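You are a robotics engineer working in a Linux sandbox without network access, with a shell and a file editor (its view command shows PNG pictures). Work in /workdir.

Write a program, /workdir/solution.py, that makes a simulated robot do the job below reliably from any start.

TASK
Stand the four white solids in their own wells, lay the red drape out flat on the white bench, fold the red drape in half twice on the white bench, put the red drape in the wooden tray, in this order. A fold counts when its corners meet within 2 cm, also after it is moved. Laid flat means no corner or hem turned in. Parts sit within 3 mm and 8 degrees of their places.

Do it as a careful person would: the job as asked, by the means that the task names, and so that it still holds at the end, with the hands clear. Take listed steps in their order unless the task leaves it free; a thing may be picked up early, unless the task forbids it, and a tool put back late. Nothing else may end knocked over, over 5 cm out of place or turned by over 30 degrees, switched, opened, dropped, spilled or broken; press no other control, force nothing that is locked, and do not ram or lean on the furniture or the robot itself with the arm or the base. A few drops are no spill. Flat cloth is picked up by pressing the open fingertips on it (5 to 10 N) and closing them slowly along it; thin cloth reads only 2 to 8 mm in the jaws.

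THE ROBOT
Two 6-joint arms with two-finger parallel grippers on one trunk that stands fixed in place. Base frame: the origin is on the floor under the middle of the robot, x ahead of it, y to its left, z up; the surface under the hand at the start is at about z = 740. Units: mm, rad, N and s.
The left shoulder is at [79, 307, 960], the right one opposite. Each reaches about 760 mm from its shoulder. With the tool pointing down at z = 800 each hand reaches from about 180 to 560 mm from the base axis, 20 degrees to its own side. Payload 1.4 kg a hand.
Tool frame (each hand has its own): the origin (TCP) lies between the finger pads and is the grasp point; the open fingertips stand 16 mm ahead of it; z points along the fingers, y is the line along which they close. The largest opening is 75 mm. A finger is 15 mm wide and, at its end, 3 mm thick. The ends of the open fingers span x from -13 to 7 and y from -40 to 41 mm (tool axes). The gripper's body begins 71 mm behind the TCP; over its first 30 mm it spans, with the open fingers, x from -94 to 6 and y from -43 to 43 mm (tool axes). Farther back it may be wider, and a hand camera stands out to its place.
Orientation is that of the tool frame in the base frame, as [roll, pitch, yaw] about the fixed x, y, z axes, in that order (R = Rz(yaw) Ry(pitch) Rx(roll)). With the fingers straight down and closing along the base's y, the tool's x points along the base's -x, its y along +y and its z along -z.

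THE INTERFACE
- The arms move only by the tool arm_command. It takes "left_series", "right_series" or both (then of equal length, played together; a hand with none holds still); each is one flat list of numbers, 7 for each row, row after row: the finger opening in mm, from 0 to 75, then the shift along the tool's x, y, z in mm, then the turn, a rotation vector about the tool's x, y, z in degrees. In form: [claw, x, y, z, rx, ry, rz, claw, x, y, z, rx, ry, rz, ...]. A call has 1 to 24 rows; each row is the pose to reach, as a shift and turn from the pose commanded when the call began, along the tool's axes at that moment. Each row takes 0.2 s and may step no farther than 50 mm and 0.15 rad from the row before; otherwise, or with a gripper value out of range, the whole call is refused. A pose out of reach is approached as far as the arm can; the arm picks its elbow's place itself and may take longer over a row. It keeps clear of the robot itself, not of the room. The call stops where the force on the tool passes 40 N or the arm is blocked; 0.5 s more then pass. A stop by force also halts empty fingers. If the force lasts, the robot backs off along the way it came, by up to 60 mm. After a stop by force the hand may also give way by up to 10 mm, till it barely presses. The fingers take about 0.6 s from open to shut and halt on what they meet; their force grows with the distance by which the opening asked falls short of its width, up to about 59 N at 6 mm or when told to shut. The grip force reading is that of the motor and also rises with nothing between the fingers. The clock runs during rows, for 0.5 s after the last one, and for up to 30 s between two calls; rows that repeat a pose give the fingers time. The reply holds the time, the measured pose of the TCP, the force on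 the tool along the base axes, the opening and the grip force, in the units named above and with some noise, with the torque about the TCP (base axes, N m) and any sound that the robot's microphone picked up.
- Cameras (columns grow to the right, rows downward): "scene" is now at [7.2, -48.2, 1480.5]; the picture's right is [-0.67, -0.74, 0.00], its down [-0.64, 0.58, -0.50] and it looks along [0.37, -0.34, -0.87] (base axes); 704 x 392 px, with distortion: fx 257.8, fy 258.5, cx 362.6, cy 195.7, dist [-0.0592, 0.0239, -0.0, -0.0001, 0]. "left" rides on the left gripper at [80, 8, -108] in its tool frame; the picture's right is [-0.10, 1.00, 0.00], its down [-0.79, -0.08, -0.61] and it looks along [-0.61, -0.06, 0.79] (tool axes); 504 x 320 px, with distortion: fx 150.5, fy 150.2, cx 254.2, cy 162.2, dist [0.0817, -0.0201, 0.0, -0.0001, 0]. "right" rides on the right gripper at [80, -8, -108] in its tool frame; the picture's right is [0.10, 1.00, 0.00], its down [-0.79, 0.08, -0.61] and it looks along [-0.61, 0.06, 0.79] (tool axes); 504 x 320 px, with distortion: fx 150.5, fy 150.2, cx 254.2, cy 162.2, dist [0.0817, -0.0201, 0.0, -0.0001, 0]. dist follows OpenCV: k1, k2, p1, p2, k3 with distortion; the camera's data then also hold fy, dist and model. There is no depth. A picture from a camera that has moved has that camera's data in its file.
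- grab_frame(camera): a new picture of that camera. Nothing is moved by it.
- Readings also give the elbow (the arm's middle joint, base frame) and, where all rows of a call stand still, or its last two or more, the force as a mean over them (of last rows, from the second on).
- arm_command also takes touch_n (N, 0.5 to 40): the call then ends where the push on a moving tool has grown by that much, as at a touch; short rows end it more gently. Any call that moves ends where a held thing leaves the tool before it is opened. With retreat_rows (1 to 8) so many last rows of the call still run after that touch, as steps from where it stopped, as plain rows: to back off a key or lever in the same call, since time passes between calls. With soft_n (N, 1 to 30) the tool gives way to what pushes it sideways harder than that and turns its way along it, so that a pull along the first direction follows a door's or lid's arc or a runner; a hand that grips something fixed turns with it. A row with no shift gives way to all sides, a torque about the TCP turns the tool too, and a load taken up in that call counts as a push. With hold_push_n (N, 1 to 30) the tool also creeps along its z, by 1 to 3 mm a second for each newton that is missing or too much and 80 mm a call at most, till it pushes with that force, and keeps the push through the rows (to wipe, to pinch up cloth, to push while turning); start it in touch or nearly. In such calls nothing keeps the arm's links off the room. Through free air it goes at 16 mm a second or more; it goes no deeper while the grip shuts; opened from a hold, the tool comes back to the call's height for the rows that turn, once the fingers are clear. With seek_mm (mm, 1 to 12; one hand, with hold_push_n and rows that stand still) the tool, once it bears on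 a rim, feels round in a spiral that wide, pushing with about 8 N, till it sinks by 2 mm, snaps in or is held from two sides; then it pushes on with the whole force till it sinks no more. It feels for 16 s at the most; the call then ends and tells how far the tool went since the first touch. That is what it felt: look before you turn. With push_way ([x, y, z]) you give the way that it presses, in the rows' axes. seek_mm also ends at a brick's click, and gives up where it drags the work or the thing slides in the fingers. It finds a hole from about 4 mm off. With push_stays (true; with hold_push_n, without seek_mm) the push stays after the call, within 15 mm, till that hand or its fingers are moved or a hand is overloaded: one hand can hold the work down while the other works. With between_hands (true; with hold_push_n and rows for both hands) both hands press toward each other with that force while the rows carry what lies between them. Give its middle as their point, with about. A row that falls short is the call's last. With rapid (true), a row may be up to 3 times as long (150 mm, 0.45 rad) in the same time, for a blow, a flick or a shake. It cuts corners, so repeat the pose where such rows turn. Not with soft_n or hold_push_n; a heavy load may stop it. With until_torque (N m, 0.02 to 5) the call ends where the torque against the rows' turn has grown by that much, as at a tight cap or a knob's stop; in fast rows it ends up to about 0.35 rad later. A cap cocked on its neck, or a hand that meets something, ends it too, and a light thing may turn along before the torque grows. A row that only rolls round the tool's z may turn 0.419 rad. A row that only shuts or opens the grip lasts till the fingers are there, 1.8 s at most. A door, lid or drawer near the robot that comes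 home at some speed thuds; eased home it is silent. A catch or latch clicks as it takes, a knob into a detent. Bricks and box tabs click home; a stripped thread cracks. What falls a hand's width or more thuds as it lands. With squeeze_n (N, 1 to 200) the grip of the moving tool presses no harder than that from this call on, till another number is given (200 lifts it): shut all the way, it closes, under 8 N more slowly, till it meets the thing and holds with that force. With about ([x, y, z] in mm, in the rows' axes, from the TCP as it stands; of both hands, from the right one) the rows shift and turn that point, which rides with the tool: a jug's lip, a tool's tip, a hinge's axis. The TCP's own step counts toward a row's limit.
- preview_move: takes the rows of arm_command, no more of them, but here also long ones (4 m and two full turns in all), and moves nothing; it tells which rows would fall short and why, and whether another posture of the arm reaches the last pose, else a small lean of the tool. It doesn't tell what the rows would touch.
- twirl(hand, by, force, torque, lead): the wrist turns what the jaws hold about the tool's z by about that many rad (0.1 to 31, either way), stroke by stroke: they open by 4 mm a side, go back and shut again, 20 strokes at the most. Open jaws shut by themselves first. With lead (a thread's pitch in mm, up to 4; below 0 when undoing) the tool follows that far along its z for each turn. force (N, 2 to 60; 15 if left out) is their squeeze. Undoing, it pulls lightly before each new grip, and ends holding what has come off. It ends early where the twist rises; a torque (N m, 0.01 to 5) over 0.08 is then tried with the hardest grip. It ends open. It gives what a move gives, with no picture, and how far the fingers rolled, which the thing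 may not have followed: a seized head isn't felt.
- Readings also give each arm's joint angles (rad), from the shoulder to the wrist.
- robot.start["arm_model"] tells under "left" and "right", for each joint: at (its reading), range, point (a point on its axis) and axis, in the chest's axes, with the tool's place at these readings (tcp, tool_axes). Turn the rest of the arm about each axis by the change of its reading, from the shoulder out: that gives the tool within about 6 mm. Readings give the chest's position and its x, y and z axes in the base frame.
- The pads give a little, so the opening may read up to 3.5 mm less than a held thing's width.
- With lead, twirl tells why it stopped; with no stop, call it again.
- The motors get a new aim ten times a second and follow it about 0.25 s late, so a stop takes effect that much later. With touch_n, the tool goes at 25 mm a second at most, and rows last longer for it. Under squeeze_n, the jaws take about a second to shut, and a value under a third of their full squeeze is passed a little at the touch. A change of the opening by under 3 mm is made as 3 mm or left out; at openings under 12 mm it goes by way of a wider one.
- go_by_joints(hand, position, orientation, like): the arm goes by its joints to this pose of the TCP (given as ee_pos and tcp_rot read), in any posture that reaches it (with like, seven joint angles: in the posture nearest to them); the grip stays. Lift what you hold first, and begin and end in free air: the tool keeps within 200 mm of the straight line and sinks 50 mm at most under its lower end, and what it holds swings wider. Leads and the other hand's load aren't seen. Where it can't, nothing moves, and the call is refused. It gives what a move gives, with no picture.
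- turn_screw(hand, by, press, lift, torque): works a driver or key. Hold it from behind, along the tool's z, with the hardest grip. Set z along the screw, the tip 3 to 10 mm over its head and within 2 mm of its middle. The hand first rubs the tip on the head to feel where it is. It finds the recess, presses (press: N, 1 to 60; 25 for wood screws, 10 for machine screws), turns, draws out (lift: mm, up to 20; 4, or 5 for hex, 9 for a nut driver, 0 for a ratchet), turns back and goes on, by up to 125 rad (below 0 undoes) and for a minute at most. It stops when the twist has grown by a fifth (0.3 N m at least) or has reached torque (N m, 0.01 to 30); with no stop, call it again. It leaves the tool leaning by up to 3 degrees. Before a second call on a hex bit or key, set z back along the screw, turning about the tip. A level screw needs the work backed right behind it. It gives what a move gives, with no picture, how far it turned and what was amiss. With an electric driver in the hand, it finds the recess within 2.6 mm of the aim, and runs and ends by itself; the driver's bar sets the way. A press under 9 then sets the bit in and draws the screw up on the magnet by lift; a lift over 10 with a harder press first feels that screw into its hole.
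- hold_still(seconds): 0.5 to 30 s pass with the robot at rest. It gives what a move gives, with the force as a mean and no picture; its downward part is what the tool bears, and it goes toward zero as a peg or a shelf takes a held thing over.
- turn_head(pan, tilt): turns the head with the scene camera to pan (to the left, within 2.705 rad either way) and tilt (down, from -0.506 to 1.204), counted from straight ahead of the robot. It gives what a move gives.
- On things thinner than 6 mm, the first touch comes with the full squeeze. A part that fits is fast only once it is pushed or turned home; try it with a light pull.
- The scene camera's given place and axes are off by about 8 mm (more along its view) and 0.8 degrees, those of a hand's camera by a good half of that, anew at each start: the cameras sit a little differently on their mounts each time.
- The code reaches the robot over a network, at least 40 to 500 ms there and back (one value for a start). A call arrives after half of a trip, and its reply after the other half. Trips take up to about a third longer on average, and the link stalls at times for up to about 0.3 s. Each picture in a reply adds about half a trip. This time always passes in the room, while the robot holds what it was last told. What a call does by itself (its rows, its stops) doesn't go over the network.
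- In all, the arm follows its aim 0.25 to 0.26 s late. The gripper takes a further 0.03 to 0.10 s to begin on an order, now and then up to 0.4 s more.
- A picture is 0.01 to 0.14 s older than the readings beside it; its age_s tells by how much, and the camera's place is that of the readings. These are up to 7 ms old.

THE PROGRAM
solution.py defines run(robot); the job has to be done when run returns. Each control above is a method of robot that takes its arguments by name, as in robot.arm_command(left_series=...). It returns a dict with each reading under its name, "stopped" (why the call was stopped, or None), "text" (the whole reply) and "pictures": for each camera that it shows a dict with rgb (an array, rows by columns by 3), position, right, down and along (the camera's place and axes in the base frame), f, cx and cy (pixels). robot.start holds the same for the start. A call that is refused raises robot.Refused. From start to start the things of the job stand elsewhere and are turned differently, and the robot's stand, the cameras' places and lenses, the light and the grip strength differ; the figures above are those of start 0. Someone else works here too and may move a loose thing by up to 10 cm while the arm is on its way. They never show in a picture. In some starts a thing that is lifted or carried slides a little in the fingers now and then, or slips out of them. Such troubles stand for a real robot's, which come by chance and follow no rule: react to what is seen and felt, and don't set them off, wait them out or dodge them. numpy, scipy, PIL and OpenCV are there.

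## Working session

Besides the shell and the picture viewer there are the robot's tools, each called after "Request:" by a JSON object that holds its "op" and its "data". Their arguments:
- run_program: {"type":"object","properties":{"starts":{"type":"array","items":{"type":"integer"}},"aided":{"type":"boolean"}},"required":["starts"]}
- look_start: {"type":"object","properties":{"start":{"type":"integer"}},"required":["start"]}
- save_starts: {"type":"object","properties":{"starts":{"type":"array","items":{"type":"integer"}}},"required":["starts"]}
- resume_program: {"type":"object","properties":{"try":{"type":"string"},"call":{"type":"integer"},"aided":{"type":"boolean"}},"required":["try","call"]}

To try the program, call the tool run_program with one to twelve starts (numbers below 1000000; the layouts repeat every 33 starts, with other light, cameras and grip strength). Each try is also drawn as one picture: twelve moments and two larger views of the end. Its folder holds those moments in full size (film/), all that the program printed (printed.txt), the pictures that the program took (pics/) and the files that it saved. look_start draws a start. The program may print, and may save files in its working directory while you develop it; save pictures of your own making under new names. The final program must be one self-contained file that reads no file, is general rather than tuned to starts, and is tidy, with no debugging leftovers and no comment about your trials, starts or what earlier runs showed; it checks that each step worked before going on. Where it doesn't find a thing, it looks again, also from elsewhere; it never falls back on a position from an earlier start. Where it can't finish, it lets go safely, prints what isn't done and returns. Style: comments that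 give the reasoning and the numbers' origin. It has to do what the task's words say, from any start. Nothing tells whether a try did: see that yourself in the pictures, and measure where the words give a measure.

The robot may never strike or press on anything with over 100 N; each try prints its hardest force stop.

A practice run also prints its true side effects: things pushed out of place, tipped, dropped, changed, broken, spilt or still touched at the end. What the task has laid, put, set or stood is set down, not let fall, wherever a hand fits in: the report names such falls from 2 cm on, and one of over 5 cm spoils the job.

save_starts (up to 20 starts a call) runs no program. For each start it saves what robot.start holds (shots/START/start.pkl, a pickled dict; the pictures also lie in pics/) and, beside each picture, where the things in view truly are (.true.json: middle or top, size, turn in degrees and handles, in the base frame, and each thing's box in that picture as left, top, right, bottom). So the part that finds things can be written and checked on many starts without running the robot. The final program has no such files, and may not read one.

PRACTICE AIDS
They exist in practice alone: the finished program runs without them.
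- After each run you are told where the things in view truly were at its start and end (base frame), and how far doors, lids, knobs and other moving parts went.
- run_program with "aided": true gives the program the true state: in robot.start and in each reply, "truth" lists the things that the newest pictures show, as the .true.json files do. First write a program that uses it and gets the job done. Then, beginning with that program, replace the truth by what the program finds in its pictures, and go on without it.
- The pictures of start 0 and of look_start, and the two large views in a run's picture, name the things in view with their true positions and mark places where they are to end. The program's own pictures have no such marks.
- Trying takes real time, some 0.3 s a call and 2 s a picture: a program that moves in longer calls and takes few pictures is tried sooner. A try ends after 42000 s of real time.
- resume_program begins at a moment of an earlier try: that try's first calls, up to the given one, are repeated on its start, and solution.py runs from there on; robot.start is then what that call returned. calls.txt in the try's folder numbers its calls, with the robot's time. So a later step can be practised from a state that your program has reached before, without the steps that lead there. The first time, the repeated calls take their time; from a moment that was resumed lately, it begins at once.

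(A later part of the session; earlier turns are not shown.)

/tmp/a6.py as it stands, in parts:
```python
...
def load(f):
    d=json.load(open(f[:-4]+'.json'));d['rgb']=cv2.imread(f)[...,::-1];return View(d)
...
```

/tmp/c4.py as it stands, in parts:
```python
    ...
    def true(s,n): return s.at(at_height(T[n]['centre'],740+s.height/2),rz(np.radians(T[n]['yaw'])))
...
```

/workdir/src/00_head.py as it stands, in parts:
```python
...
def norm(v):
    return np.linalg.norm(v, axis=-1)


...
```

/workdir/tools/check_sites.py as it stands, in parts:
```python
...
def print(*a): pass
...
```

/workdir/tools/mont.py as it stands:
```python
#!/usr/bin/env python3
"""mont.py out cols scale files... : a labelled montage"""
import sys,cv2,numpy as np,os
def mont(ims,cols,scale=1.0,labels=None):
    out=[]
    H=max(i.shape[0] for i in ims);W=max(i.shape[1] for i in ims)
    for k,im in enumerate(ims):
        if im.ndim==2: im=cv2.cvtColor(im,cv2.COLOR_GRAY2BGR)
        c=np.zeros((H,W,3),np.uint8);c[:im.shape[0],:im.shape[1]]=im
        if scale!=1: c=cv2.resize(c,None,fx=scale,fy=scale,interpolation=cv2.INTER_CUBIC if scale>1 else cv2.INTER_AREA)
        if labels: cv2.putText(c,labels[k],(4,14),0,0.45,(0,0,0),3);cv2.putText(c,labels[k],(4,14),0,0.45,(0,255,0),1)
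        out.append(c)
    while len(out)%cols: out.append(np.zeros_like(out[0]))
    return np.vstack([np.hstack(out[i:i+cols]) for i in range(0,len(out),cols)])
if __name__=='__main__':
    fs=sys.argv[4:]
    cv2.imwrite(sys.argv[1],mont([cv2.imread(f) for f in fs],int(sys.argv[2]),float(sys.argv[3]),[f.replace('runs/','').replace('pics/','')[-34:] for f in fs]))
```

```bash
cd /workdir && cat src/50_cell.py && sed -n 1,308p src/20_motion.py | head -c 14000
```

```text
# ------------------------------------------------------------------- survey

LEANS = sorted(np.radians(np.arange(-55, 56, 5)), key=abs)
EASY = 0.25  # the least ease at which a grip is tried


def find_bench(views, middle, yaws):
    """The bench's top, searched for round a guess of its middle."""
    cells = np.mgrid[-90:91:5, -210:211:5, 0:1].reshape(3, -1).T
    best = -np.inf, None
    for yaw in yaws:
        bench, shifts = BENCH.at(at_height(middle, BENCH.p[2]), rz(yaw)), cells @ rz(yaw).T
        scores = solid_score(bench, views, shifts=shifts, blur=1.2)
        if scores.max() > best[0]:
            best = scores.max(), bench.at(bench.p + shifts[scores.argmax()])
    return fit_solid(best[1], views, spread=(15, 15, 0, 0, 0, 0.05), reaches=(2, 2))


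def find_furnishing(view):
    """The holder, the tray and the board in a scene view; None for what it doesn't show."""
    wood, bare = (from_above(view, m, HOLDER.p[2]) for m in (view.wood, view.white & (view.grey > 0.45)))
    holder, holder_seen = find_square(HOLDER, wood - bare, bare - 2 * wood)
    wood[holder.gap(MAP + holder.p * UP) < 30] = 0
    tray, tray_seen = find_square(TRAY, wood - bare / 2, -wood)
    blue = from_above(view, view.blue, BOARD.p[2])
    board, board_seen = find_square(BOARD, blue, -blue)
    # The robot may hide most of the tray, and the solids half of the board.
    return (holder if holder_seen > 0.5 else None, tray if tray_seen > 0.04 else None,
            board if board_seen > 0.15 else None)


def find_heap(view):
    """A box round the drape, as an obstacle; None if the view doesn't show it."""
    red = np.uint8(from_above(view, view.red, BENCH_Z + 15) > 0.5)
    count, labels, stats, _ = cv2.connectedComponentsWithStats(cv2.morphologyEx(red, cv2.MORPH_OPEN, disc(3)))
    if count < 2:
        return None
    cells = MAP[labels == 1 + stats[1:, cv2.CC_STAT_AREA].argmax()]
    middle, (across, length), angle = cv2.minAreaRect(cells[:, :2].copy())
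    # Its skirts are low, so the box is a little smaller than its outline.
    box = Prism("drape", 4, 0.85 * across, 65.0, top=65.0, length=0.85 * length)
    return box.at(at_height(middle, box.rest_z), rz(np.radians(angle)))


def room_round(thing, others):
    """The least gap, seen from above, between a thing and the others; below zero where they overlap."""
    def beyond(a, b):
        return (((b.place(b.corners) - a.p) @ a.R @ a.faces.T).min(0) - a.depths).max()

    return min(max(beyond(thing, other), beyond(other, thing)) for other in others)


def spread_out(arm, poses, count):
    """So many of the poses, as unlike in their joint angles as can be, in a short order."""
    joints = np.array([arm.joints(*pose) for pose in poses]).reshape(-1, 6)
    weighted = joints * [1.5, 1, 1, 1, 1, 0.7]
    chosen = [0][:len(poses)]
    while len(chosen) < min(count, len(poses)):
        chosen.append(norm(weighted[:, None] - weighted[chosen]).min(1).argmax())
    return [poses[i] for i in sorted(chosen, key=lambda i: joints[i, 5], reverse=arm.aim[5] > 0)]


class Handle:
    """A grip on the holder or the tray: the fingertips' place and the hand's yaw in the thing's axes."""

    def __init__(self, point, yaw, width):
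        self.point, self.yaw, self.width, self.opening = point, yaw, width, width + 24

    def pose(self, thing, lean):
        R = tool_turn(thing.yaw + self.yaw, lean)
        return thing.place(self.point) - TIP * R[2, 2] * UP, R


class Cell(Rig):
    """The robot with its cameras, and what it knows of the bench."""

    def __init__(self, robot):
        super().__init__(robot)
        self.cameras = {arm: Camera(arm.hand, robot.start, arm) for arm in self.arms}
        self.cameras[None] = Camera("scene", robot.start)
        self.holder = self.tray = self.board = self.bench = self.heap = None
        self.solids, self.seated, self.vacated = {}, set(), []
        self.homes = {}  # where the things stood that have been shifted out of the way
        self.first_glance = None
        self.chance = np.random.default_rng(0)

    def look(self, arm=None):
        """A view from an arm's hand, or from the head."""
        camera = self.cameras[arm]
        return View(camera, self.robot.grab_frame(camera=camera.name)["pictures"][camera.name])

    def wall_gap(self, centres, radii):
        """Clearance of balls from the bench's back edge, where the wall is."""
        return (self.bench.across / 2 - (centres - self.bench.p) @ self.bench.R[:, 0] - radii).min()

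    def edge_gap(self, points):
        """How far points lie inside the bench's outline."""
        return (self.bench.depths - (points - self.bench.p) @ self.bench.R @ self.bench.faces.T).min(-1)

    def nearest_arm(self, p):
        return min(self.arms, key=lambda arm: norm(p - arm.shoulder))

    def obstacles(self, but=None):
        things = [self.holder, self.tray, self.board, self.heap, *self.solids.values()]
        return [thing for thing in things if thing and (not but or thing.name != but.name)]

    def ease(self, arm, p, R, balls, obstacles):
        """The least margin of a pose and of the way up from it: 0 for none, near 1 for ample."""
        if R[2, 2] > -0.4 or norm(p - arm.shoulder) > 780:
            return -9.0
        margin = arm.leeway(p, R) / 0.2
        if margin > 0:
            centres, radii = p + balls[:, :3] @ R.T, balls[:, 3]
            # The farther back on the hand, the less exactly its place is known.
            ample = 6 + 0.08 * norm(balls[:, :3])
            margin = min(1.0, margin, arm.leeway(p + LIFT * UP, R) / 0.2, self.wall_gap(centres, radii) / 40,
                         ((centres[:, 2] - BENCH_Z - radii) / ample).min())
            for thing in obstacles:
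                gap = ((thing.gap(centres) - radii) / ample).min()
                margin = min(margin, 0.8 + gap / 5 if thing is self.heap else gap)  # the drape may be brushed
        # Of equals, take an upright hand with its wrist little rolled.
        return margin - 0.3 * (1 + R[2, 2]) - 0.02 * abs(arm.joints(p, R)[5])

    def viewpoints(self, arm, target, nearest, count):
        """Poses in free air that show target above the fingertips, from as near as the arm gets."""
        azimuth, poses = heading(target - arm.shoulder), []
        for distance in np.linspace(nearest, 480, 1500):
            lean, slant, roll, aside, more = self.chance.uniform(
                [-0.15, -0.45, -1.5, -0.2, 0], [0.75, 0.45, 1.5, 0.2, 70])
            R = rz(azimuth) @ ry(-lean) @ rx(slant) @ tool_turn(roll)
            p = target - R @ ((distance + more) * unit([-0.29, aside, 1]) + self.cameras[arm].mount[0])
            centres, radii = p + OPEN_HAND[:, :3] @ R.T, OPEN_HAND[:, 3]
            if ((centres[:, 2] - radii).min() > CLEAR_Z and self.wall_gap(centres, radii) > 90
                    and arm.leeway(p, R) > 0.1):
                poses.append((p, R))
                if len(poses) == 5 * count:
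                    break
        return spread_out(arm, poses, count)

    def inspect(self, arm, target, nearest, count):
        """Views of target from several sides."""
        views = []
        self.park([other for other in self.arms if other is not arm])
        for pose in self.viewpoints(arm, target, nearest, count):
            try:
                self.travel(arm, *pose, claw=OPEN, rest=3)
            except Stopped as trouble:
                print(f"Looking from where the {arm.hand} arm stopped: {trouble}")
            views.append(self.look(arm))
        return views

    def overview(self):
        """Scene views, with the head turned if need be, till holder, tray and board are found."""
        pan, tilt = self.robot.start["head pan, tilt"]
        views, things = [], [None] * 3
        for turn in (0.0, 0.45, -0.45):
            if turn:
                self.note(self.robot.turn_head(pan=pan + turn, tilt=tilt))
            views.append(self.look())
            things = [old or new for old, new in zip(things, find_furnishing(views[-1]))]
            if all(things):
                self.holder, self.tray, self.board = things
                return views
        raise Failed("the holder, the tray and the parts board are not all to be seen")

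    def survey(self):
        """Find the furnishing and calibrate the cameras and arms on it."""
        self.park(self.arms)
        views = self.overview()
        self.holder = with_wells_turned_right(self.holder, views)
        # The board and the tray stand toward the bench's two ends, along its front.
        back = heading(self.board.p - self.tray.p) - np.pi / 2
        self.bench = find_bench(views, (self.board.p + self.tray.p) / 2 + 190 * level(back),
                                back + np.radians(np.arange(-22, 22)))
        for arm in self.arms:
            arm.wall = self.bench.R[:, 0], self.bench.R[:, 0] @ self.bench.p + self.bench.across / 2
        for arm in (self.right, self.left):
            targets = sorted([(self.holder.p, 230), (self.tray.p, 340)],
                             key=lambda target: norm(target[0] - arm.shoulder))
            for target, count in zip(targets, (5, 4)):
                views += self.inspect(arm, *target, count)
        calibrate(views, [self.holder, self.tray])
        self.bench = find_bench(views, self.bench.p, self.bench.yaw + np.radians([-1, 0, 1]))
        self.first_glance = self.glance()

    def refind(self, thing, view, hiding=()):
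        """Take the holder's or the tray's pose from a view, if that shows it."""
        seated = [self.solids[name] for name in self.seated]
        found = refind_wood(thing, view, seated + list(hiding))
        if found:
            self.note_moved(thing, found)
        return bool(found)

    def note_moved(self, thing, to):
        for name in self.seated if thing is self.holder else ():
            self.solids[name] = self.solids[name].within(thing.p, thing.R).carried_by(to.p, to.R)
        thing.p, thing.R = to.p, to.R

    def glance(self):
        """A view from the head with the arms out of the way; notes what has been moved."""
        self.park(self.arms)
        view = self.look()
        for arm in self.arms:
            view.mask_arm(arm)
        self.heap = find_heap(view)
        for thing in (self.holder, self.tray):
            found = refind_wood(thing, view, [self.solids[name] for name in self.seated])
            if found and norm(found.p - thing.p) > 12:
                self.note_moved(thing, found)
        return view

    def neighbours(self, thing):
        """What stays where it is when the holder or the tray is shifted."""
        return [other for other in self.obstacles(but=thing) if thing.gap(at_height(other.p, thing.p[2])) > 0]

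    def handles(self, thing):
        """Where the holder or the tray can be gripped, in its own axes: fingertip place, yaw, width."""
        sides = np.arange(4) * np.pi / 2
        if thing is self.tray:
            walls = [(rz(side) @ [along, 137, -2], side, 5.0) for side in sides for along in range(-105, 106, 35)]
        else:
            # The wall between an empty well and the outside, or a seated solid that can't turn in its well.
            walls = [(centre + rz(side) @ [0, 29, -10], side, 16.0)
                     for name, (centre, _) in WELLS.items() if name not in self.seated
                     for side in sides if centre @ rz(side)[:, 1] > 0]
            walls += [(WELLS[shape.name][0] + 10 * UP, yaw, shape.across)
                      for shape in (CUBE, HEXAGON) if shape.name in self.seated
                      for yaw in np.arange(shape.sides // 2) * 2 * np.pi / shape.sides]
        return [Handle(point, yaw + flip, width) for point, yaw, width in walls for flip in (0, np.pi)]

    def shift_plan(self, thing, goal):
        """The ease, arm, handle and lean of the easiest way to slide the holder or the tray to goal."""
        best, fixed = (-np.inf,), self.neighbours(thing)
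        for arm, handle in itertools.product(self.arms, self.handles(thing)):
            balls = hand_balls(handle.opening)
            balls = balls[balls[:, 2] < 0]  # the fingertips go into the thing
            near = [other for other in self.obstacles() if other is thing or other.gap(thing.place(handle.point)) > 0]
            lever = norm(np.cross(thing.R @ handle.point, unit(goal.p - thing.p)))
            for lean in LEANS:
                ease = np.inf
                for body, obstacles in ((thing, near), (goal, fixed), (goal.at((thing.p + goal.p) / 2), fixed)):
                    if ease > best[0]:
                        ease = min(ease, self.ease(arm, *handle.pose(body, lean), balls, obstacles) - lever / 600)
                best = max(best, (ease, arm, handle, lean), key=first)
        return best

    def shift(self, thing, goal):
        """Slide the holder or the tray along the bench to goal."""
        self.homes.setdefault(thing.name, thing.at(thing.p))
        for _ in range(5):
            if norm(thing.p - goal.p) < 12 and abs(wrap(thing.yaw - goal.yaw)) < 0.15:
                return
            ease, arm, handle, lean = self.shift_plan(thing, goal)
            print("shift", thing.name, (goal.p - thing.p)[:2], round(np.degrees(wrap(goal.yaw - thing.yaw))), "%.2f" % ease, arm.hand, handle.point, handle.width, round(np.degrees(lean)), "call", SPY[0].calls)  # dev
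            if ease < -0.1:
                break
            try:
                self.slide(thing, goal, arm, handle, lean)
            except Stopped as trouble:
                print(f"Shifting the {thing.name} was stopped: {trouble}")
                self.let_go([arm], handle.opening)
                self.glance()
        raise Failed(f"the {thing.name} could not be shifted")

    def slide(self, thing, goal, arm, handle, lean):
        """One try at shifting; it ends early if the thing is not where it was."""
        self.park([other for other in self.arms if other is not arm])
        self.travel(arm, *handle.pose(thing.raised(LIFT), lean), claw=handle.opening, rest=3)
        before = thing.p
        if not self.refind(thing, self.look(arm)) or norm(thing.p - before) > 20:
            self.refind(thing, self.glance())
            if norm(thing.p - before) > 12:
                return
            self.travel(arm, *handle.pose(thing.raised(LIFT), lean), rest=0)
        self.move(arm, *handle.pose(thing.raised(28), lean), step=15)
        self.settle([arm])
        self.move(arm, *handle.pose(thing, lean), step=6, rest=1)
        self.stay([arm], 4, claw=0.0)
        print("   width", arm.width)  # dev
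        if abs(arm.width - handle.width) < 3 + 0.3 * handle.width:
            held = thing.within(*arm.pose)
            self.move(arm, *handle.pose(goal.raised(1), lean), step=8)
            self.settle([arm], within=6)
            if arm.width > handle.width / 4:
                self.note_moved(thing, goal.at(at_height(held.carried_by(*arm.pose).p, thing.p[2])))
        self.let_go([arm], handle.opening - 8)
        if not self.refind(thing, self.look(arm)):
            self.refind(thing, self.glance())
# -------------------------------------------------------------------- motion

# The joints are springs (N m per rad) with dry friction: each comes to rest
# short of its aim by DEAD_BAND, half the width of its hysteresis loop.
STIFFNESS = np.array([80.0, 80.0, 80.0, 10.0, 10.0, 10.0])
DEAD_BAND = np.radians([0.3, 1.45, 1.0, 0.8, 0.65, 0.55])
# Behind the motor, each link trails by the play of its gear.
GEAR_PLAY = np.radians([0.14, 0.08, 0.04, 0.04, 0.07, 0.08])
JITTER = np.radians(0.15)  # the scatter of where a joint comes to rest
ROW_MM, ROW_RAD, CALL_ROWS = 48.0, 0.145, 24  # just inside arm_command's limits
ARMS_APART = 25.0  # each arm may trail its command by some 10 mm
DETOURS = sorted(itertools.product(range(0, 121, 20), range(-60, 121, 20)), key=lambda d: np.hypot(*d))
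LIFT = 95.0  # how far a hand comes straight down and goes straight up
CLEAR_Z = BENCH_Z + 115  # a hand above this passes over everything on the bench


def spread_over(knots, count, way=None):
    """So many even steps through knots that lie so far along a way; the first knot is left out."""
    way = np.arange(len(knots)) if way is None else way
    return np.array([np.interp(np.linspace(0, way[-1], count + 1)[1:], way, k) for k in np.transpose(knots)]).T


class Arm:
    """One arm: what it was told, what it reads, and how its readings err."""

    def __init__(self, hand, reading):
        self.hand, self.shoulder = hand, SHOULDER[hand]
        self.ahead = inverse(hand, self.shoulder + [300, 0, -100], tool_turn(0))
        self.set_error(np.zeros(12))
        self.wall = level(0), 1000.0  # the way to the wall behind the bench and its distance, once they are known
        self.update(reading)
        self.told, self.claw = self.read, OPEN  # the pose that the next rows count from
        self.forget_aim()

    def forget_aim(self):
        self.drag = np.zeros(6)  # the way that each joint last moved, -1 to 1
        self.aim = self.q        # the true joint angles that are aimed at
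        self.push = np.zeros(3)  # the force that the tool is asked to exert
        self.trim = np.zeros(6)  # what settling has added to the command

    def set_error(self, error):
        """Six joint offsets, then a shift and a turn of the whole arm.

        The shift is counted at a tool ahead of the shoulder, where it is least.
        """
        self.error, self.offset, self.turn = error, error[:6], turn_matrix(error[9:])
        read, true = (forward(self.hand, self.ahead + d)[0] for d in (0, self.offset))
        self.shift = read + error[6:9] - self.turn @ true

    def tool(self, q):
        """The true pose of the tool at true joint angles."""
        p, R = forward(self.hand, q)
        return self.turn @ p + self.shift, self.turn @ R

    def joints(self, p, R):
        return inverse(self.hand, (p - self.shift) @ self.turn, self.turn.T @ R)

    def update(self, reading):
        turn = Rotation.from_euler("xyz", reading[self.hand + "_tcp_rot"]).as_matrix()
        self.read = (np.array(reading[self.hand + "_ee_pos"], float), turn)
        self.width = float(reading[self.hand + "_width"])
        self.force = np.array(reading[self.hand + "_contact_force"], float)

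    @property
    def q(self):
        return inverse(self.hand, *self.read) + self.offset - GEAR_PLAY * self.drag

    @property
    def pose(self):
        return self.tool(self.q)

    @property
    def goal(self):
        return self.tool(self.aim)

    def leeways(self, p, R):
        """About the radians left to the joint stops, to singular elbow, wrist and shoulder, to robot, wall and bench."""
        q = self.joints(p, R)
        short = norm(self.tool(q)[0] - p) if q[2] <= ELBOW_STRAIGHT else 0.0
        centres, radii = p + OPEN_HAND[:, :3] @ R.T, OPEN_HAND[:, 3]
        # Within 0.35 rad of a straight elbow, its friction alone reads as 40 N and stops the arm.
        return np.append(np.minimum(q - self.offset - Q_LOW, Q_HIGH + self.offset - q),
                         [0.5 * (q[2] - ELBOW_STRAIGHT - 0.35) - short / 100, 1.25 - abs(q[4] - np.pi / 2),
                          (norm((p - R @ HAND - self.shoulder)[:2]) - 45) / 300,
                          (body_gap(self.hand, q - self.offset) - 10) / 150,
                          (self.wall[1] - centres @ self.wall[0] - radii).min() / 200,
                          (centres[:, 2] - radii - BENCH_Z)[BEHIND_FINGERS].min() / 70])

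    def leeway(self, p, R):
        return self.leeways(p, R).min()

    def line(self, p, R=None, step=30.0, rows=1, start=None):
        """Joint rows that take the tool along a straight line."""
        p0, R0 = start or self.goal
        turn = turn_vector(R0.T @ (R0 if R is None else R))
        n = int(np.ceil(max(rows, norm(p - p0) / step, norm(turn) * 280 / step)))
        return [self.joints(p0 + t * (p - p0), R0 @ turn_matrix(t * turn))
                for t in np.arange(1, n + 1) / n]

    def swing(self, p, R, floor=CLEAR_Z, step=40.0):
        """Joint rows to a pose: by the joints, but over floor and round the robot itself."""
        def cleared(q):
            place, turn = self.tool(q)
            lowest = (place[2] + OPEN_HAND[:, :3] @ turn[2] - OPEN_HAND[:, 3]).min()
            place = place + max(0.0, floor - lowest) * UP
            out = level(heading(place - self.shoulder))
            for rise, away in DETOURS:
                if self.leeway(place + rise * UP + away * out, turn) > enough:
                    return self.joints(place + rise * UP + away * out, turn)
            return q

        enough = min(0.08, self.leeway(p, R), self.leeway(*self.goal)) - 0.01
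        end = self.joints(p, R)
        knots = np.array([self.aim, *map(cleared, np.linspace(self.aim, end, 25)), end])
        poses = [self.tool(q) for q in knots]
        way = np.cumsum([0] + [max(norm(b[0] - a[0]), 300 * norm(turn_vector(a[1].T @ b[1])), 1e-3)
                               for a, b in zip(poses, poses[1:])])
        self.trim = np.zeros(6)
        return spread_over(knots, int(np.ceil(way[-1] / step)), way)

    def order(self, q, push):
        """The pose to command so that the joints come to q and the tool exerts push."""
        self.drag = np.clip(self.drag + (q - self.aim) / 0.002, -1, 1)
        self.aim, self.push = q, push
        points, _, p, _ = chain(self.hand, q)
        band = DEAD_BAND.copy()
        # The shoulder's friction grows with its load, so with the wrist's reach.
        band[1] *= 0.55 + 0.45 * norm((points[3] - points[1])[:2]) / 380
        spring = jacobian(self.hand, q)[:3].T @ push / 1000 / STIFFNESS
        told = q - self.offset + self.drag * (band + GEAR_PLAY) + spring + self.trim
        told[2] = max(told[2], ELBOW_STRAIGHT + 0.1)
        return forward(self.hand, np.clip(told, Q_LOW + 0.04, Q_HIGH - 0.04))

    def make_up(self):
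        """Add to the command what each joint still lacks, where that is more than its jitter."""
        lack = self.aim - self.q
        matters = abs(lack) > JITTER + GEAR_PLAY
        # A joint that has gone too far must cross its dead band again, and then tends to jump.
        back = matters & (lack * self.drag < 0)
        self.trim += matters * lack - back * np.sign(lack) * 2 * JITTER
        self.drag = np.where(matters, np.sign(lack), self.drag)


def in_short_rows(tracks):
    """The same tracks, with rows put in wherever a step is longer than arm_command takes."""
    rows = {arm: [arm.told] for arm in tracks}
    for poses in zip(*tracks.values()):
        steps = [(p - old[-1][0], turn_vector(old[-1][1].T @ R), claw)
                 for (p, R, claw), old in zip(poses, rows.values())]
        parts = int(max(max(norm(shift) / ROW_MM, norm(turn) / ROW_RAD) for shift, turn, _ in steps)) + 1
        for (shift, turn, claw), old in zip(steps, rows.values()):
            p, R = old[-1][:2]
            old += [(p + t * shift, R @ turn_matrix(t * turn), claw) for t in np.arange(1, parts + 1) / parts]
    return {arm: old[1:] for arm, old in rows.items()}


class Rig:
    """The robot with its two arms."""

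    def __init__(self, robot):
        self.robot = robot
        self.left, self.right = self.arms = [Arm(hand, robot.start) for hand in SIDE]
        self.reply = robot.start

    def note(self, reply):
        self.reply = reply
        for arm in self.arms:
            arm.update(reply)

    def wait(self, seconds):
        self.note(self.robot.hold_still(seconds=seconds))

    def play(self, paths, claw=None, push=(0, 0, 0), rest=2):
        """Run joint rows ({arm: rows}) while the opening and the push ramp to new values.

        The wrists need two rows of rest to catch up.
        """
        n = max(len(path) for path in paths.values())
        tracks = {arm: [] for arm in paths}
        for arm, path in paths.items():
            claw0, push0 = arm.claw, arm.push
            claw1 = claw0 if claw is None else claw[arm] if isinstance(claw, dict) else claw
            for t, q in zip(np.arange(1, n + 1) / n, spread_over([arm.aim, *path], n)):
                pose = arm.order(q, push0 + t * (np.asarray(push) - push0))
                tracks[arm].append((*pose, claw0 + t * (claw1 - claw0)))
            tracks[arm] += tracks[arm][-1:] * rest
        self.follow(tracks)

    def follow(self, tracks):
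        """Command poses ({arm: [(place, turn, opening)]}), call after call.

        A joint that sticks in its dead band can stop a call as blocked, and a change in a pinched
        fold as a lost load. These are worth going on after, as is a joint that grazes its end.
        """
        stops = 0
        while any(tracks.values()):
            tracks = in_short_rows(tracks)
            done = min(CALL_ROWS, *map(len, tracks.values()))
            series = {}
            for arm, track in tracks.items():
                p0, R0 = arm.told
                series[arm.hand + "_series"] = [
                    float(x) for p, R, claw in track[:done]
                    for x in (np.clip(claw, 0, OPEN), *(R0.T @ (p - p0)), *np.degrees(turn_vector(R0.T @ R)))]
            self.note(self.robot.arm_command(**series))
            short = re.search(".*out of reach.*", self.reply["text"])
            trouble = self.reply["stopped"] or (short and short[0])
            if trouble:
                print("  !", trouble[:150], [a.width for a in tracks])  # dev
                row = re.search(r"row (\d+)", trouble)
                done, stops = min(done, int(row[1])) if row else done, stops + 1 + ("outside" in trouble)
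            for arm, track in tracks.items():
                arm.told, arm.claw = track[done - 1][:2], track[done - 1][2]
                if trouble:
                    self.resync(arm)
            if trouble and (stops > 3 or not re.search("blocked|left the|at its end", trouble)):
                for arm in tracks:
                    arm.forget_aim()
                raise Stopped(trouble)
            tracks = {arm: track[done - bool(trouble and not short):] for arm, track in tracks.items()}

    def resync(self, arm):
        """Make the commanded pose known again by commanding the present one in the base frame."""
        p, R = arm.told = arm.read
        try:
            self.note(self.robot.go_by_joints(
                hand=arm.hand, position=p.tolist(),
                orientation=Rotation.from_matrix(R).as_euler("xyz").tolist(),
                like=list(self.reply[arm.hand + "_joint angles"])))
        except self.robot.Refused as refusal:
            print("The commanded pose is taken from the reading:", refusal)

    def move(self, arm, p, R=None, step=30.0, **options):
        self.play({arm: arm.line(p, R, step)}, **options)

    def stay(self, arms, rows, **options):
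        """Rows in which only the opening or the push changes."""
        self.play({arm: [arm.aim] * rows for arm in arms}, **options)

    def settle(self, arms, within=2.5, tries=3):
        """Correct the command till the tools read within so many mm of their goals."""
        for _ in range(tries):
            off = [arm for arm in arms if norm(arm.pose[0] - arm.goal[0]) > within]
            if not off:
                return
            for arm in off:
                arm.make_up()
            self.stay(off, 2, rest=0)

    def travel(self, arm, p, R, floor=CLEAR_Z, **options):
        self.travel_all({arm: (p, R)}, floor, **options)

    def travel_all(self, poses, floor=CLEAR_Z, **options):
        """Swing arms to poses ({arm: pose}), bowing outward or one after the other if that keeps them apart."""
        def gaps(rows):
            return np.array([arms_gap(*(dict(zip(rows, row)).get(arm, arm.aim) for arm in self.arms))
                             for row in zip(*rows.values())])

        paths = {arm: [arm.aim, *arm.swing(*pose, floor)] for arm, pose in poses.items()}
        n, choices = max(map(len, paths.values())) - 1, []
        bow = np.outer(np.minimum(1, 2 * np.sin(np.linspace(0, np.pi, n + 1)[1:])), [-1, 0, 0, 0, 0, 0])
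        enough = min(ARMS_APART, *gaps({arm: (path[0], path[-1]) for arm, path in paths.items()})) - 2
        for aside, late in itertools.product((0.0, 0.15, 0.3, 0.5, 0.7), (None, *paths)[:2 * len(paths) - 1]):
            rows = {arm: spread_over(path, n) + aside * bow for arm, path in paths.items()}
            if aside and min(arm.leeway(*arm.tool(q)) for arm in rows for q in rows[arm]) < 0:
                continue
            if late:
                rows = {arm: np.pad(rows[arm], [(n, 0) if arm is late else (0, n), (0, 0)], "edge") for arm in rows}
            choices.append((gaps(rows).min(), rows))
            if choices[-1][0] > enough:
                break
        self.play(max(choices, key=first)[1], **options)

    def let_go(self, arms, claw):
        """Ease the push, open and rise from where the hands truly are."""
        poses = {arm: arm.pose for arm in arms}
        for arm in arms:
            arm.trim = np.zeros(6)
        self.play({arm: arm.line(*pose) for arm, pose in poses.items(
```

```bash
cd /workdir
ls shots | head -50; cat tools/top.py; cat tools/lib.py; python3 - <<'EOF'
import json,glob
f=sorted(glob.glob('/workdir/shots/1/pics/*scene*.true.json'))
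print(f)
d=json.load(open(f[0]))
for t in (d if isinstance(d,list) else d.get('things',d)):
    if 'drape' in str(t.get('name')): print(t)
EOF
```

```text
0
1
10
11
12
13
14
15
16
17
18
19
2
20
21
22
23
24
25
26
27
28
29
3
30
31
32
4
5
6
7
8
9
"""top.py cols px half files: rectified views from above round the drape (x up, y left), true corners as dots"""
import sys
exec(open('/workdir/tools/lib.py').read())
cols,px,half=map(int,sys.argv[1:4]); ims=[]
for f in sys.argv[4:]:
    v,_,_,T=load_dbg(f[:-4]+'.pkl'); o=np.array(T['red drape']['own_corners'],float) if 'red drape' in T else None
    P=Outline(v).points; c=(P.max(0)+P.min(0))/2
    g=np.linspace(half,-half,px); G=np.dstack([*np.meshgrid(g,g,indexing='ij'),np.zeros((px,px))])+c
    im=np.uint8(np.clip(sample(v.colour,v.project(G))[...,::-1],0,1.15)**.8*225).copy()
    for i,p in enumerate(o if o is not None else []): cv2.circle(im,tuple(int(x) for x in ((c-p)[[1,0]]/half+1)*px/2),2,[(0,255,0),(255,0,0),(0,255,255),(255,255,0)][i],-1)
    cv2.putText(im,f.split('start')[1].replace('dbg_','')[:-4],(3,12),0,.4,(0,90,0)); ims.append(im)
ims+=[np.zeros_like(ims[0])]*(-len(ims)%cols)
cv2.imwrite('/workdir/v/a.png',np.vstack([np.hstack(ims[i:i+cols]) for i in range(0,len(ims),cols)]))
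"""Loads the src modules for offline work."""
import glob,pickle,sys,json,time
sys.path.insert(0,'/workdir/tools')
from mont import mont
for _f in sorted(glob.glob('/workdir/src/[0-9]*.py')): exec(compile(open(_f).read(),_f,'exec'))
np.set_printoptions(precision=2,suppress=True,linewidth=170)
def bgr(v,scale=1):
    im=(np.clip(v.colour[...,::-1]*215,0,255)).astype(np.uint8)
    return cv2.resize(im,None,fx=scale,fy=scale,interpolation=cv2.INTER_CUBIC) if scale!=1 else im.copy()
def dots(im,uv,scale=1,col=(0,255,0),r=1):
    for u in np.asarray(uv).reshape(-1,2):
        if abs(u).max()<5000: cv2.circle(im,tuple(int(round(16*((x+.5)*scale-.5))) for x in u),int(16*r),col,-1,cv2.LINE_AA,4)
    return im
def load_survey(f):
    st,out=pickle.load(open(f,'rb'))
    arms={h:Arm(h,st) for h in SIDE};cams={h:Camera(h,st,arms.get(h)) for h in ('scene','left','right')}
    V=[];T={t['name']:t for t in st['truth']}
    for o in out:
        if o['cam'] in arms: arms[o['cam']].drag=o['drag'];arms[o['cam']].width=75
        V.append(View(cams[o['cam']],o['pic']));T.update(o['truth'])
    return V,T,arms,cams

SHAPES={s.name:s for s in (CUBE,HEXAGON,CYLINDER,BALL,HOLDER,TRAY,BOARD)}
def show(*a,**k): pass
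def miss(*a): return ''
def load_dbg(f):
    d=pickle.load(open(f,'rb')); v=View.__new__(View); v.__dict__.update(d['view']); v.colour=v.colour.astype(np.float32); v.grey=v.colour.mean(2); v.bench=v.open&v.white&(v.grey>0.38)
    return v,[SHAPES[n].at(p,R) for n,p,R in d['things'] if n in SHAPES],d['points'],d['truth']
['/workdir/shots/1/pics/000_scene.true.json']
{'name': 'red drape', 'centre': [443.0, 166.0, 758.0], 'corners': [[356.0, 99.0, 745.0], [497.0, 45.0, 747.0], [508.0, 243.0, 756.0], [377.0, 268.0, 745.0]], 'top_z': 811.0, 'own_corners': [[483.0, 195.0, 740.0], [377.0, 268.0, 745.0], [440.0, 133.0, 741.0], [558.0, 116.0, 741.0]], 'lies_open': 0.23, 'box': [302, 140, 370, 196]}
{'name': 'drape tray', 'top': [326.0, -211.0, 745.0], 'size': [270.0, 270.0], 'yaw': -95.0}
```

```bash
cd /workdir && cat > /tmp/heaps.py <<'EOF'
import json,glob,cv2,numpy as np
ims=[]
for s in range(33):
    d=json.load(open(f'/workdir/shots/{s}/pics/000_scene.true.json'))
    t=[t for t in (d if isinstance(d,list) else d.get('things',d)) if t.get('name')=='red drape'][0]
    o=np.array(t['own_corners']); c=(o[1]+o[3])/2; x=(o[3]-o[1])[:2]; L=np.linalg.norm(x); x/=L; R=np.array([x,[-x[1],x[0]]])
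    print(s,'diag %.0f'%L,'c0',np.round(R@(o[0]-c)[:2]),o[0,2]-740,'c2',np.round(R@(o[2]-c)[:2]),o[2,2]-740,'z1,3',o[1,2]-740,o[3,2]-740,'top',t['top_z']-740,'open',t['lies_open'],'centre',np.round(R@(np.array(t['centre'])-c)[:2]), 'at',t['centre'][:2],'dir %.0f'%np.degrees(np.arctan2(x[1],x[0])))
EOF
python3 /tmp/heaps.py
```

```text
0 diag 257 c0 [ 4. 34.] 1.0 c2 [ 18. -44.] 8.0 z1,3 1.0 1.0 top 69.0 open 0.23 centre [ -4. -15.] at [317.0, -185.0] dir -90
1 diag 236 c0 [10. 12.] 0.0 c2 [ 17. -63.] 1.0 z1,3 5.0 1.0 top 71.0 open 0.23 centre [ -2. -36.] at [443.0, 166.0] dir -40
2 diag 238 c0 [ 2. 26.] 1.0 c2 [ 22. -46.] 2.0 z1,3 1.0 1.0 top 74.0 open 0.22 centre [  1. -13.] at [452.0, 211.0] dir -48
3 diag 263 c0 [-3. 25.] 1.0 c2 [ 37. -76.] 1.0 z1,3 1.0 1.0 top 68.0 open 0.25 centre [ -4. -20.] at [380.0, 122.0] dir -44
4 diag 241 c0 [ 2. 28.] 3.0 c2 [ 59. -47.] 1.0 z1,3 1.0 1.0 top 68.0 open 0.24 centre [ 7. -2.] at [442.0, -210.0] dir -83
5 diag 253 c0 [-5. 12.] 0.0 c2 [ 33. -76.] 1.0 z1,3 1.0 3.0 top 75.0 open 0.23 centre [ -5. -22.] at [380.0, 161.0] dir -36
6 diag 268 c0 [-4. 15.] 0.0 c2 [ 32. -58.] 1.0 z1,3 1.0 1.0 top 69.0 open 0.22 centre [ -8. -34.] at [393.0, 151.0] dir -45
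7 diag 251 c0 [ 8. 36.] 1.0 c2 [ 22. -37.] 1.0 z1,3 1.0 1.0 top 66.0 open 0.24 centre [  1. -16.] at [311.0, -259.0] dir -95
8 diag 251 c0 [15. 35.] 1.0 c2 [ -0. -46.] 1.0 z1,3 1.0 5.0 top 69.0 open 0.2 centre [-12. -17.] at [423.0, 198.0] dir -45
9 diag 252 c0 [ 6. 39.] 1.0 c2 [ 29. -66.] 1.0 z1,3 1.0 1.0 top 72.0 open 0.22 centre [ -1. -13.] at [388.0, 149.0] dir -41
10 diag 251 c0 [ 3. 32.] 1.0 c2 [ 48. -36.] 1.0 z1,3 1.0 1.0 top 70.0 open 0.24 centre [  5. -12.] at [355.0, 187.0] dir -38
11 diag 252 c0 [ 1. 24.] 0.0 c2 [  5. -48.] 3.0 z1,3 1.0 1.0 top 69.0 open 0.21 centre [-10. -19.] at [423.0, 275.0] dir -45
12 diag 262 c0 [-10.   9.] 1.0 c2 [ 69. -90.] 1.0 z1,3 1.0 1.0 top 72.0 open 0.25 centre [ -5. -33.] at [408.0, -255.0] dir -83
13 diag 265 c0 [ 8. 40.] 1.0 c2 [ 47. -49.] 3.0 z1,3 1.0 1.0 top 62.0 open 0.24 centre [ 11. -20.] at [450.0, 168.0] dir -43
14 diag 242 c0 [-7. 19.] 0.0 c2 [ 40. -59.] 2.0 z1,3 1.0 1.0 top 78.0 open 0.21 centre [ -2. -12.] at [458.0, 135.0] dir -46
15 diag 238 c0 [ 5. 38.] 1.0 c2 [ 50. -50.] 1.0 z1,3 1.0 21.0 top 74.0 open 0.22 centre [ 2. -5.] at [419.0, 212.0] dir -43
16 diag 247 c0 [-3.  3.] 1.0 c2 [ 43. -90.] 1.0 z1,3 1.0 4.0 top 76.0 open 0.25 centre [ -5. -36.] at [338.0, -218.0] dir -72
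17 diag 250 c0 [ 5. 46.] 1.0 c2 [ 20. -35.] 7.0 z1,3 1.0 11.0 top 78.0 open 0.21 centre [  2. -14.] at [449.0, 74.0] dir -49
18 diag 273 c0 [-29.  27.] 1.0 c2 [ 40. -57.] 2.0 z1,3 1.0 1.0 top 78.0 open 0.22 centre [-4. -7.] at [382.0, 139.0] dir -44
19 diag 241 c0 [ 5. 35.] 1.0 c2 [ 14. -46.] 3.0 z1,3 1.0 1.0 top 68.0 open 0.22 centre [ -1. -15.] at [421.0, 164.0] dir -50
20 diag 249 c0 [ 0. 12.] 1.0 c2 [ 46. -69.] 1.0 z1,3 1.0 1.0 top 71.0 open 0.23 centre [  1. -27.] at [388.0, -148.0] dir -79
21 diag 254 c0 [-1. 11.] 1.0 c2 [ 56. -81.] 1.0 z1,3 1.0 1.0 top 69.0 open 0.23 centre [  5. -26.] at [376.0, 95.0] dir -36
22 diag 229 c0 [ 8. 13.] 1.0 c2 [ 53. -66.] 1.0 z1,3 1.0 1.0 top 73.0 open 0.2 centre [  9. -18.] at [343.0, 108.0] dir -37
23 diag 274 c0 [-1. 17.] 1.0 c2 [ 17. -79.] 1.0 z1,3 1.0 1.0 top 59.0 open 0.25 centre [ -6. -37.] at [447.0, 237.0] dir -44
24 diag 264 c0 [-7. 25.] 1.0 c2 [-12. -52.] 1.0 z1,3 2.0 1.0 top 67.0 open 0.23 centre [-11. -17.] at [409.0, -275.0] dir -87
25 diag 232 c0 [-1. 26.] 1.0 c2 [ 58. -45.] 1.0 z1,3 1.0 1.0 top 79.0 open 0.22 centre [ 6. -6.] at [363.0, 263.0] dir -39
26 diag 291 c0 [-14.  22.] 1.0 c2 [ 46. -79.] 3.0 z1,3 1.0 1.0 top 70.0 open 0.27 centre [ -1. -25.] at [384.0, 79.0] dir -44
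27 diag 255 c0 [ 0. 13.] 1.0 c2 [ -2. -61.] 1.0 z1,3 2.0 1.0 top 67.0 open 0.24 centre [-10. -34.] at [432.0, 277.0] dir -45
28 diag 265 c0 [-10.  23.] 0.0 c2 [ 37. -60.] 1.0 z1,3 1.0 1.0 top 59.0 open 0.22 centre [ -2. -18.] at [466.0, 222.0] dir -45
29 diag 229 c0 [ 5. 18.] 0.0 c2 [ 62. -60.] 1.0 z1,3 4.0 1.0 top 77.0 open 0.23 centre [ 9. -9.] at [389.0, 144.0] dir -45
30 diag 257 c0 [-0. 21.] 0.0 c2 [ 37. -65.] 1.0 z1,3 1.0 1.0 top 63.0 open 0.21 centre [-14. -19.] at [341.0, -213.0] dir -86
31 diag 272 c0 [-14.   7.] 0.0 c2 [ 20. -82.] 1.0 z1,3 1.0 2.0 top 66.0 open 0.26 centre [ -8. -32.] at [417.0, 179.0] dir -43
32 diag 237 c0 [11. 33.] 1.0 c2 [ 51. -55.] 1.0 z1,3 1.0 2.0 top 79.0 open 0.23 centre [  6. -16.] at [367.0, 82.0] dir -31
```

```bash
cd /workdir && ls runs/081_start110 | head -80; ls runs/081_start111 | grep dbg_ | grep jpg | tr '\n' ' '; ls runs | tr '\n' ' '
```

```text
calls.txt
dbg_094_held.jpg
dbg_094_held.pkl
dbg_096_held.jpg
dbg_096_held.pkl
dbg_116_held.jpg
dbg_116_held.pkl
dbg_118_held.jpg
dbg_118_held.pkl
dbg_142_held.jpg
dbg_142_held.pkl
dbg_144_held.jpg
dbg_144_held.pkl
dbg_166_held.jpg
dbg_166_held.pkl
dbg_168_held.jpg
dbg_168_held.pkl
dbg_185_spread.jpg
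dbg_185_spread.pkl
dbg_212_spread.jpg
dbg_212_spread.pkl
dbg_242_spread.jpg
dbg_242_spread.pkl
dbg_265_spread.jpg
dbg_265_spread.pkl
dbg_287_spread.jpg
dbg_287_spread.pkl
dbg_314_spread.jpg
dbg_314_spread.pkl
dbg_347_spread.jpg
dbg_347_spread.pkl
dbg_382_spread.jpg
dbg_382_spread.pkl
dbg_408_spread.jpg
dbg_408_spread.pkl
dbg_440_spread.jpg
dbg_440_spread.pkl
dbg_463_spread.jpg
dbg_463_spread.pkl
dbg_486_spread.jpg
dbg_486_spread.pkl
dbg_510_spread.jpg
dbg_510_spread.pkl
dbg_532_spread.jpg
dbg_532_spread.pkl
film
film.png
keep_182.pkl
keep_185.pkl
keep_212.pkl
keep_242.pkl
keep_265.pkl
keep_287.pkl
keep_314.pkl
keep_347.pkl
keep_382.pkl
keep_408.pkl
keep_440.pkl
keep_463.pkl
keep_486.pkl
keep_510.pkl
keep_532.pkl
log.txt
pics
printed.txt
solution.py
texts.txt
dbg_142_held.jpg dbg_144_held.jpg dbg_165_held.jpg dbg_167_held.jpg dbg_175_held.jpg dbg_177_held.jpg dbg_206_held.jpg dbg_227_held.jpg dbg_229_held.jpg dbg_254_held.jpg dbg_278_held.jpg dbg_280_held.jpg dbg_315_held.jpg dbg_317_held.jpg dbg_368_spread.jpg dbg_396_spread.jpg dbg_422_spread.jpg dbg_439_spread.jpg dbg_463_spread.jpg dbg_480_spread.jpg dbg_484_approach.jpg dbg_490_spread.jpg dbg_514_spread.jpg dbg_531_spread.jpg dbg_558_spread.jpg dbg_575_spread.jpg dbg_592_spread.jpg dbg_617_spread.jpg dbg_639_spread.jpg 002_start1 004_start3 005_start3 005_start34 005_start40 005_start45 006_start3 006_start34 007_start3 008_start3 008_start36 008_start69 009_start3 009_start36 010_start3 011_start3 012_start0 012_start1 012_start11 012_start12 012_start17 012_start18 012_start2 012_start24 012_start27 012_start30 012_start32 012_start9 013_start0 013_start1 013_start11 013_start17 013_start18 013_start2 013_start27 013_start32 013_start9 014_start22 014_start38 014_start64 014_start9 015_start21 015_start3 015_start4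 016_start21 017_start4 018_start21 019_start21 019_start4 020_start21 020_start4 021_start1 021_start21 022_start1 022_start2 022_start21 023_start12 023_start2 023_start27 023_start4 024_start37 024_start45 024_start60 024_start9 025_start1 025_start11 025_start13 025_start21 025_start23 025_start3 026_start1 026_start11 026_start13 026_start21 026_start23 026_start3 027_start13 028_start13 029_start13 030_start13 031_start13 032_start13 033_start13 034_start13 035_start13 036_start13 037_start13 038_start13 039_start13 040_start13 041_start13 042_start13 043_start13 044_start13 045_start13 046_start13 047_start13 048_start13 049_start13 050_start13 051_start13 052_start13 053_start13 054_start13 055_start13 056_start13 057_start13 058_start13 059_start13 060_start13 061_start13 062_start13 063_start0 063_start13 063_start16 063_start28 063_start3 063_start32 063_start4 063_start8 064_start0 064_start1 064_start2 064_start3 065_start1 065_start13 065_start21 065_start23 065_start28 065_start3 066_start100 066_start101 066_start102 066_start103 066_start104 066_start106 067_start100 067_start102 067_start103 067_start104 067_start106 068_start102 069_start102 070_start102 071_start102 072_start102 073_start102 074_start102 075_start102 076_start102 077_start102 078_start102 079_start102 080_start102 081_start110 081_start111 
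```

```bash
cd /workdir && cat > /tmp/heaps2.py <<'EOF'
import json,glob,cv2,numpy as np
ims=[]
for s in [1,2,3,5,6,8,9,10,11,13,14,15,17,18,19,0,4,7]:
    d=json.load(open(f'/workdir/shots/{s}/pics/000_scene.true.json'))
    t=[t for t in (d if isinstance(d,list) else d.get('things',d)) if t.get('name')=='red drape'][0]
    b=t['box']; cx,cy=(b[0]+b[2])//2,(b[1]+b[3])//2
    im=cv2.imread(f'/workdir/shots/{s}/pics/000_scene.png')[cy-45:cy+45,cx-52:cx+52]
    ims.append(cv2.resize(im,None,fx=2.6,fy=2.6,interpolation=cv2.INTER_CUBIC))
cv2.imwrite('/workdir/v/a.png',np.vstack([np.hstack(ims[i:i+6]) for i in range(0,18,6)]))
EOF
python3 /tmp/heaps2.py
```

```text
(no output)
```

View /workdir/v/a.png

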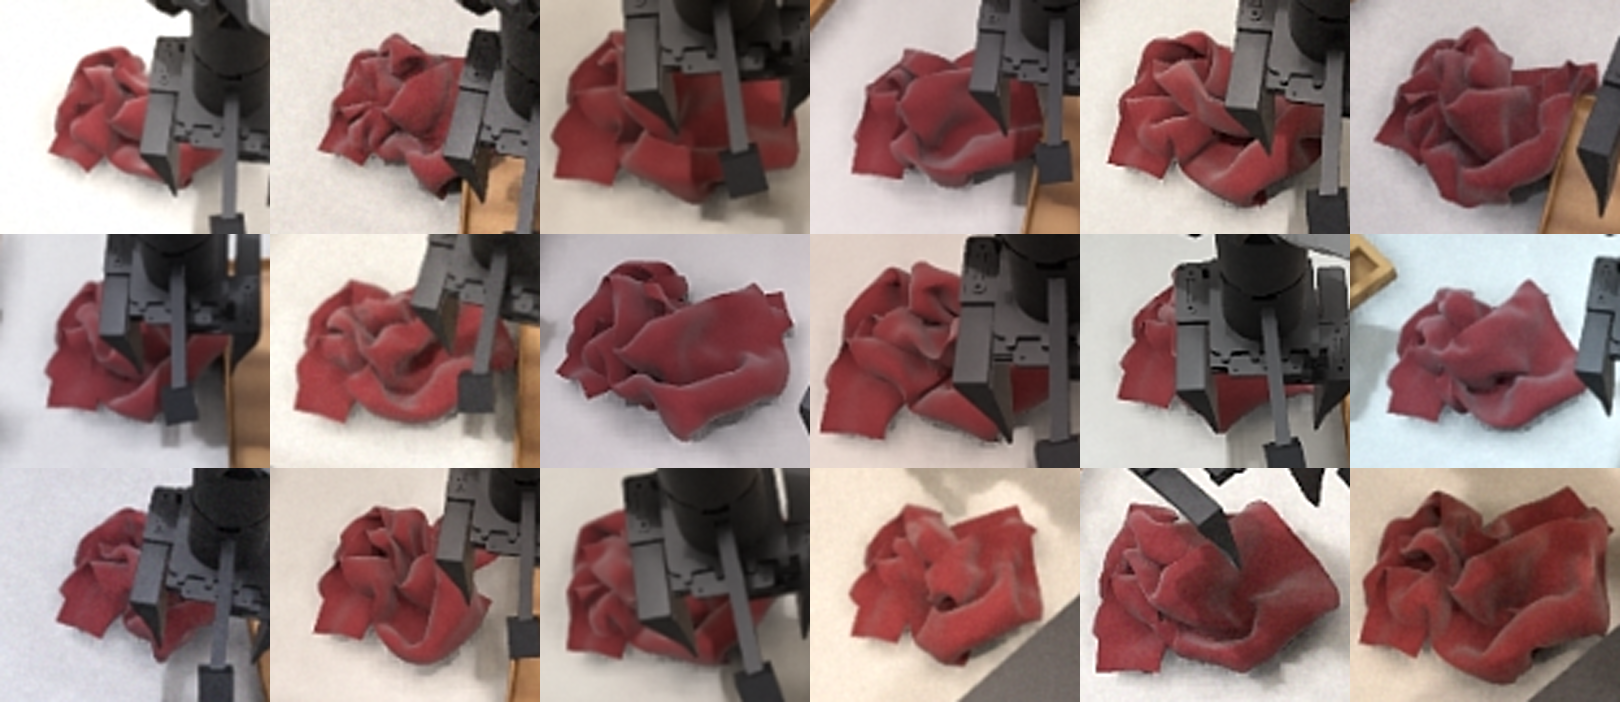

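```bash
cd /workdir && for d in runs/06[3-7]_* runs/081_*; do echo $d $(ls $d | grep -E "spread|laid|lay" | grep pkl | sed 's/dbg_//;s/.pkl//' | tr '\n' ' '); done; python3 tools/top.py 5 320 300 $(for d in runs/067_start100 runs/067_start103 runs/067_start104 runs/067_start106 runs/081_start110; do ls $d/dbg_*spread.pkl | head -5; done) >/dev/null
```

```text
runs/063_start0 252_spread
runs/063_start13 246_spread 285_spread 310_spread 339_spread 357_spread 374_spread 392_spread 410_spread 428_spread 446_spread 464_spread 482_spread 500_spread 518_spread 535_spread 552_spread
runs/063_start16 263_spread 275_spread 287_spread 299_spread 311_spread 323_spread 335_spread 347_spread 359_spread 371_spread 383_spread 395_spread 407_spread 419_spread 431_spread 443_spread
runs/063_start28 375_spread 403_spread 433_spread 462_spread 474_spread 501_spread 528_spread 556_spread 584_spread 616_spread 641_spread
runs/063_start3 422_spread 455_spread 482_spread 515_spread 533_spread 558_spread 584_spread 615_spread 640_spread 673_spread 702_spread 728_spread 752_spread 776_spread 800_spread 824_spread
runs/063_start32
runs/063_start4
runs/063_start8
runs/064_start0
runs/064_start1
runs/064_start2
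runs/064_start3
runs/065_start1 053_spread 080_laid 085_laid 090_laid 096_spread 117_laid 122_laid 126_laid 132_spread 154_laid 158_laid 162_laid 168_spread 188_laid 193_laid 198_laid 204_spread 224_laid 229_laid 233_laid 239_spread 259_laid 263_laid 268_laid
runs/065_start13 062_spread
runs/065_start21 061_spread 096_laid 102_spread 123_laid 128_laid 133_laid 139_spread 159_laid 164_laid 169_laid 175_spread 198_spread 225_laid 231_spread 251_laid 256_laid 261_laid 267_spread 287_laid 291_laid 296_laid
runs/065_start23 063_spread 079_spread 107_laid 112_laid 117_laid 123_spread 145_laid 153_laid 161_laid 167_spread 190_laid 198_laid 206_laid 212_spread 235_laid 240_laid 245_laid 251_spread 278_laid 286_laid 294_laid
runs/065_start28 057_spread
runs/065_start3 046_spread 079_laid 085_spread 105_laid 110_laid 114_laid 120_spread 140_laid 144_laid 149_laid 155_spread 185_laid 190_laid 195_laid 201_spread 222_laid 227_laid 231_laid 237_spread 263_laid 268_laid 272_laid 278_spread 297_laid 302_laid 307_laid
runs/066_start100 178_spread 205_laid 219_spread 239_spread 260_spread 277_laid 283_spread 306_spread 324_laid 330_spread 348_laid 354_spread 373_laid 379_spread 398_laid 404_spread 422_laid 428_spread 447_laid 453_spread 471_laid 477_spread 494_laid 500_spread 512_spread 540_laid 546_spread 564_laid
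runs/066_start101 281_spread 299_laid
runs/066_start102 235_spread 265_spread 290_laid 296_spread 315_laid 321_spread 340_laid 346_spread 377_laid 383_spread 404_laid 410_spread 429_laid 435_spread 453_laid 459_spread 480_laid 486_spread 507_laid 513_spread 531_laid 537_spread 565_spread 590_laid 596_spread 615_laid 621_spread 647_laid 653_spread 673_laid
runs/066_start103
runs/066_start104 214_spread 244_laid 253_spread 280_laid 286_spread 311_laid 317_spread 334_laid 343_spread 361_laid 370_spread 389_laid 395_spread 414_laid 420_spread 439_laid 445_spread 464_laid 470_spread 482_spread 501_laid 507_spread 526_laid 532_spread 550_laid 556_spread 574_laid 580_spread 610_spread 638_laid
runs/066_start106
runs/067_start100 197_spread 222_laid 228_spread 248_laid 254_spread 266_spread 285_laid 291_spread 317_laid 323_spread 361_spread
runs/067_start102 271_spread 301_laid 307_spread 325_laid 331_spread 350_laid 356_spread 374_laid 380_spread 398_laid 404_spread 423_laid 429_spread 458_spread 484_laid 490_spread 502_spread 514_spread 534_laid 540_spread 561_laid 567_spread 584_laid 590_spread 609_laid 615_spread 633_laid 639_spread 658_laid
runs/067_start103 288_spread 315_laid 321_spread 332_spread 343_spread 354_spread 365_spread 383_spread 406_laid 412_spread 432_laid 438_spread 456_laid 462_spread 473_spread 505_spread 523_laid 529_spread 547_laid 553_spread 581_laid 587_spread 605_spread
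runs/067_start104 202_spread 239_laid 245_spread 266_laid 272_spread 291_laid 297_spread 321_laid 327_spread 346_laid 352_spread 370_laid 376_spread 395_laid 401_spread 427_laid 433_spread 451_laid 457_spread 477_laid 483_spread 501_laid 507_spread 526_laid 532_spread 551_laid 557_spread 583_laid 589_spread 607_laid 613_spread 633_laid
runs/067_start106 593_spread 619_spread 643_laid 649_spread 667_laid 673_spread 745_spread 763_laid 769_spread 788_laid 794_spread 818_laid 824_spread 841_spread 860_laid 866_spread 884_laid 890_spread 908_laid 914_spread
runs/081_start110 185_spread 212_spread 242_spread 265_spread 287_spread 314_spread 347_spread 382_spread 408_spread 440_spread 463_spread 486_spread 510_spread 532_spread
runs/081_start111 368_spread 396_spread 422_spread 439_spread 463_spread 480_spread 490_spread 514_spread 531_spread 558_spread 575_spread 592_spread 617_spread 639_spread
```

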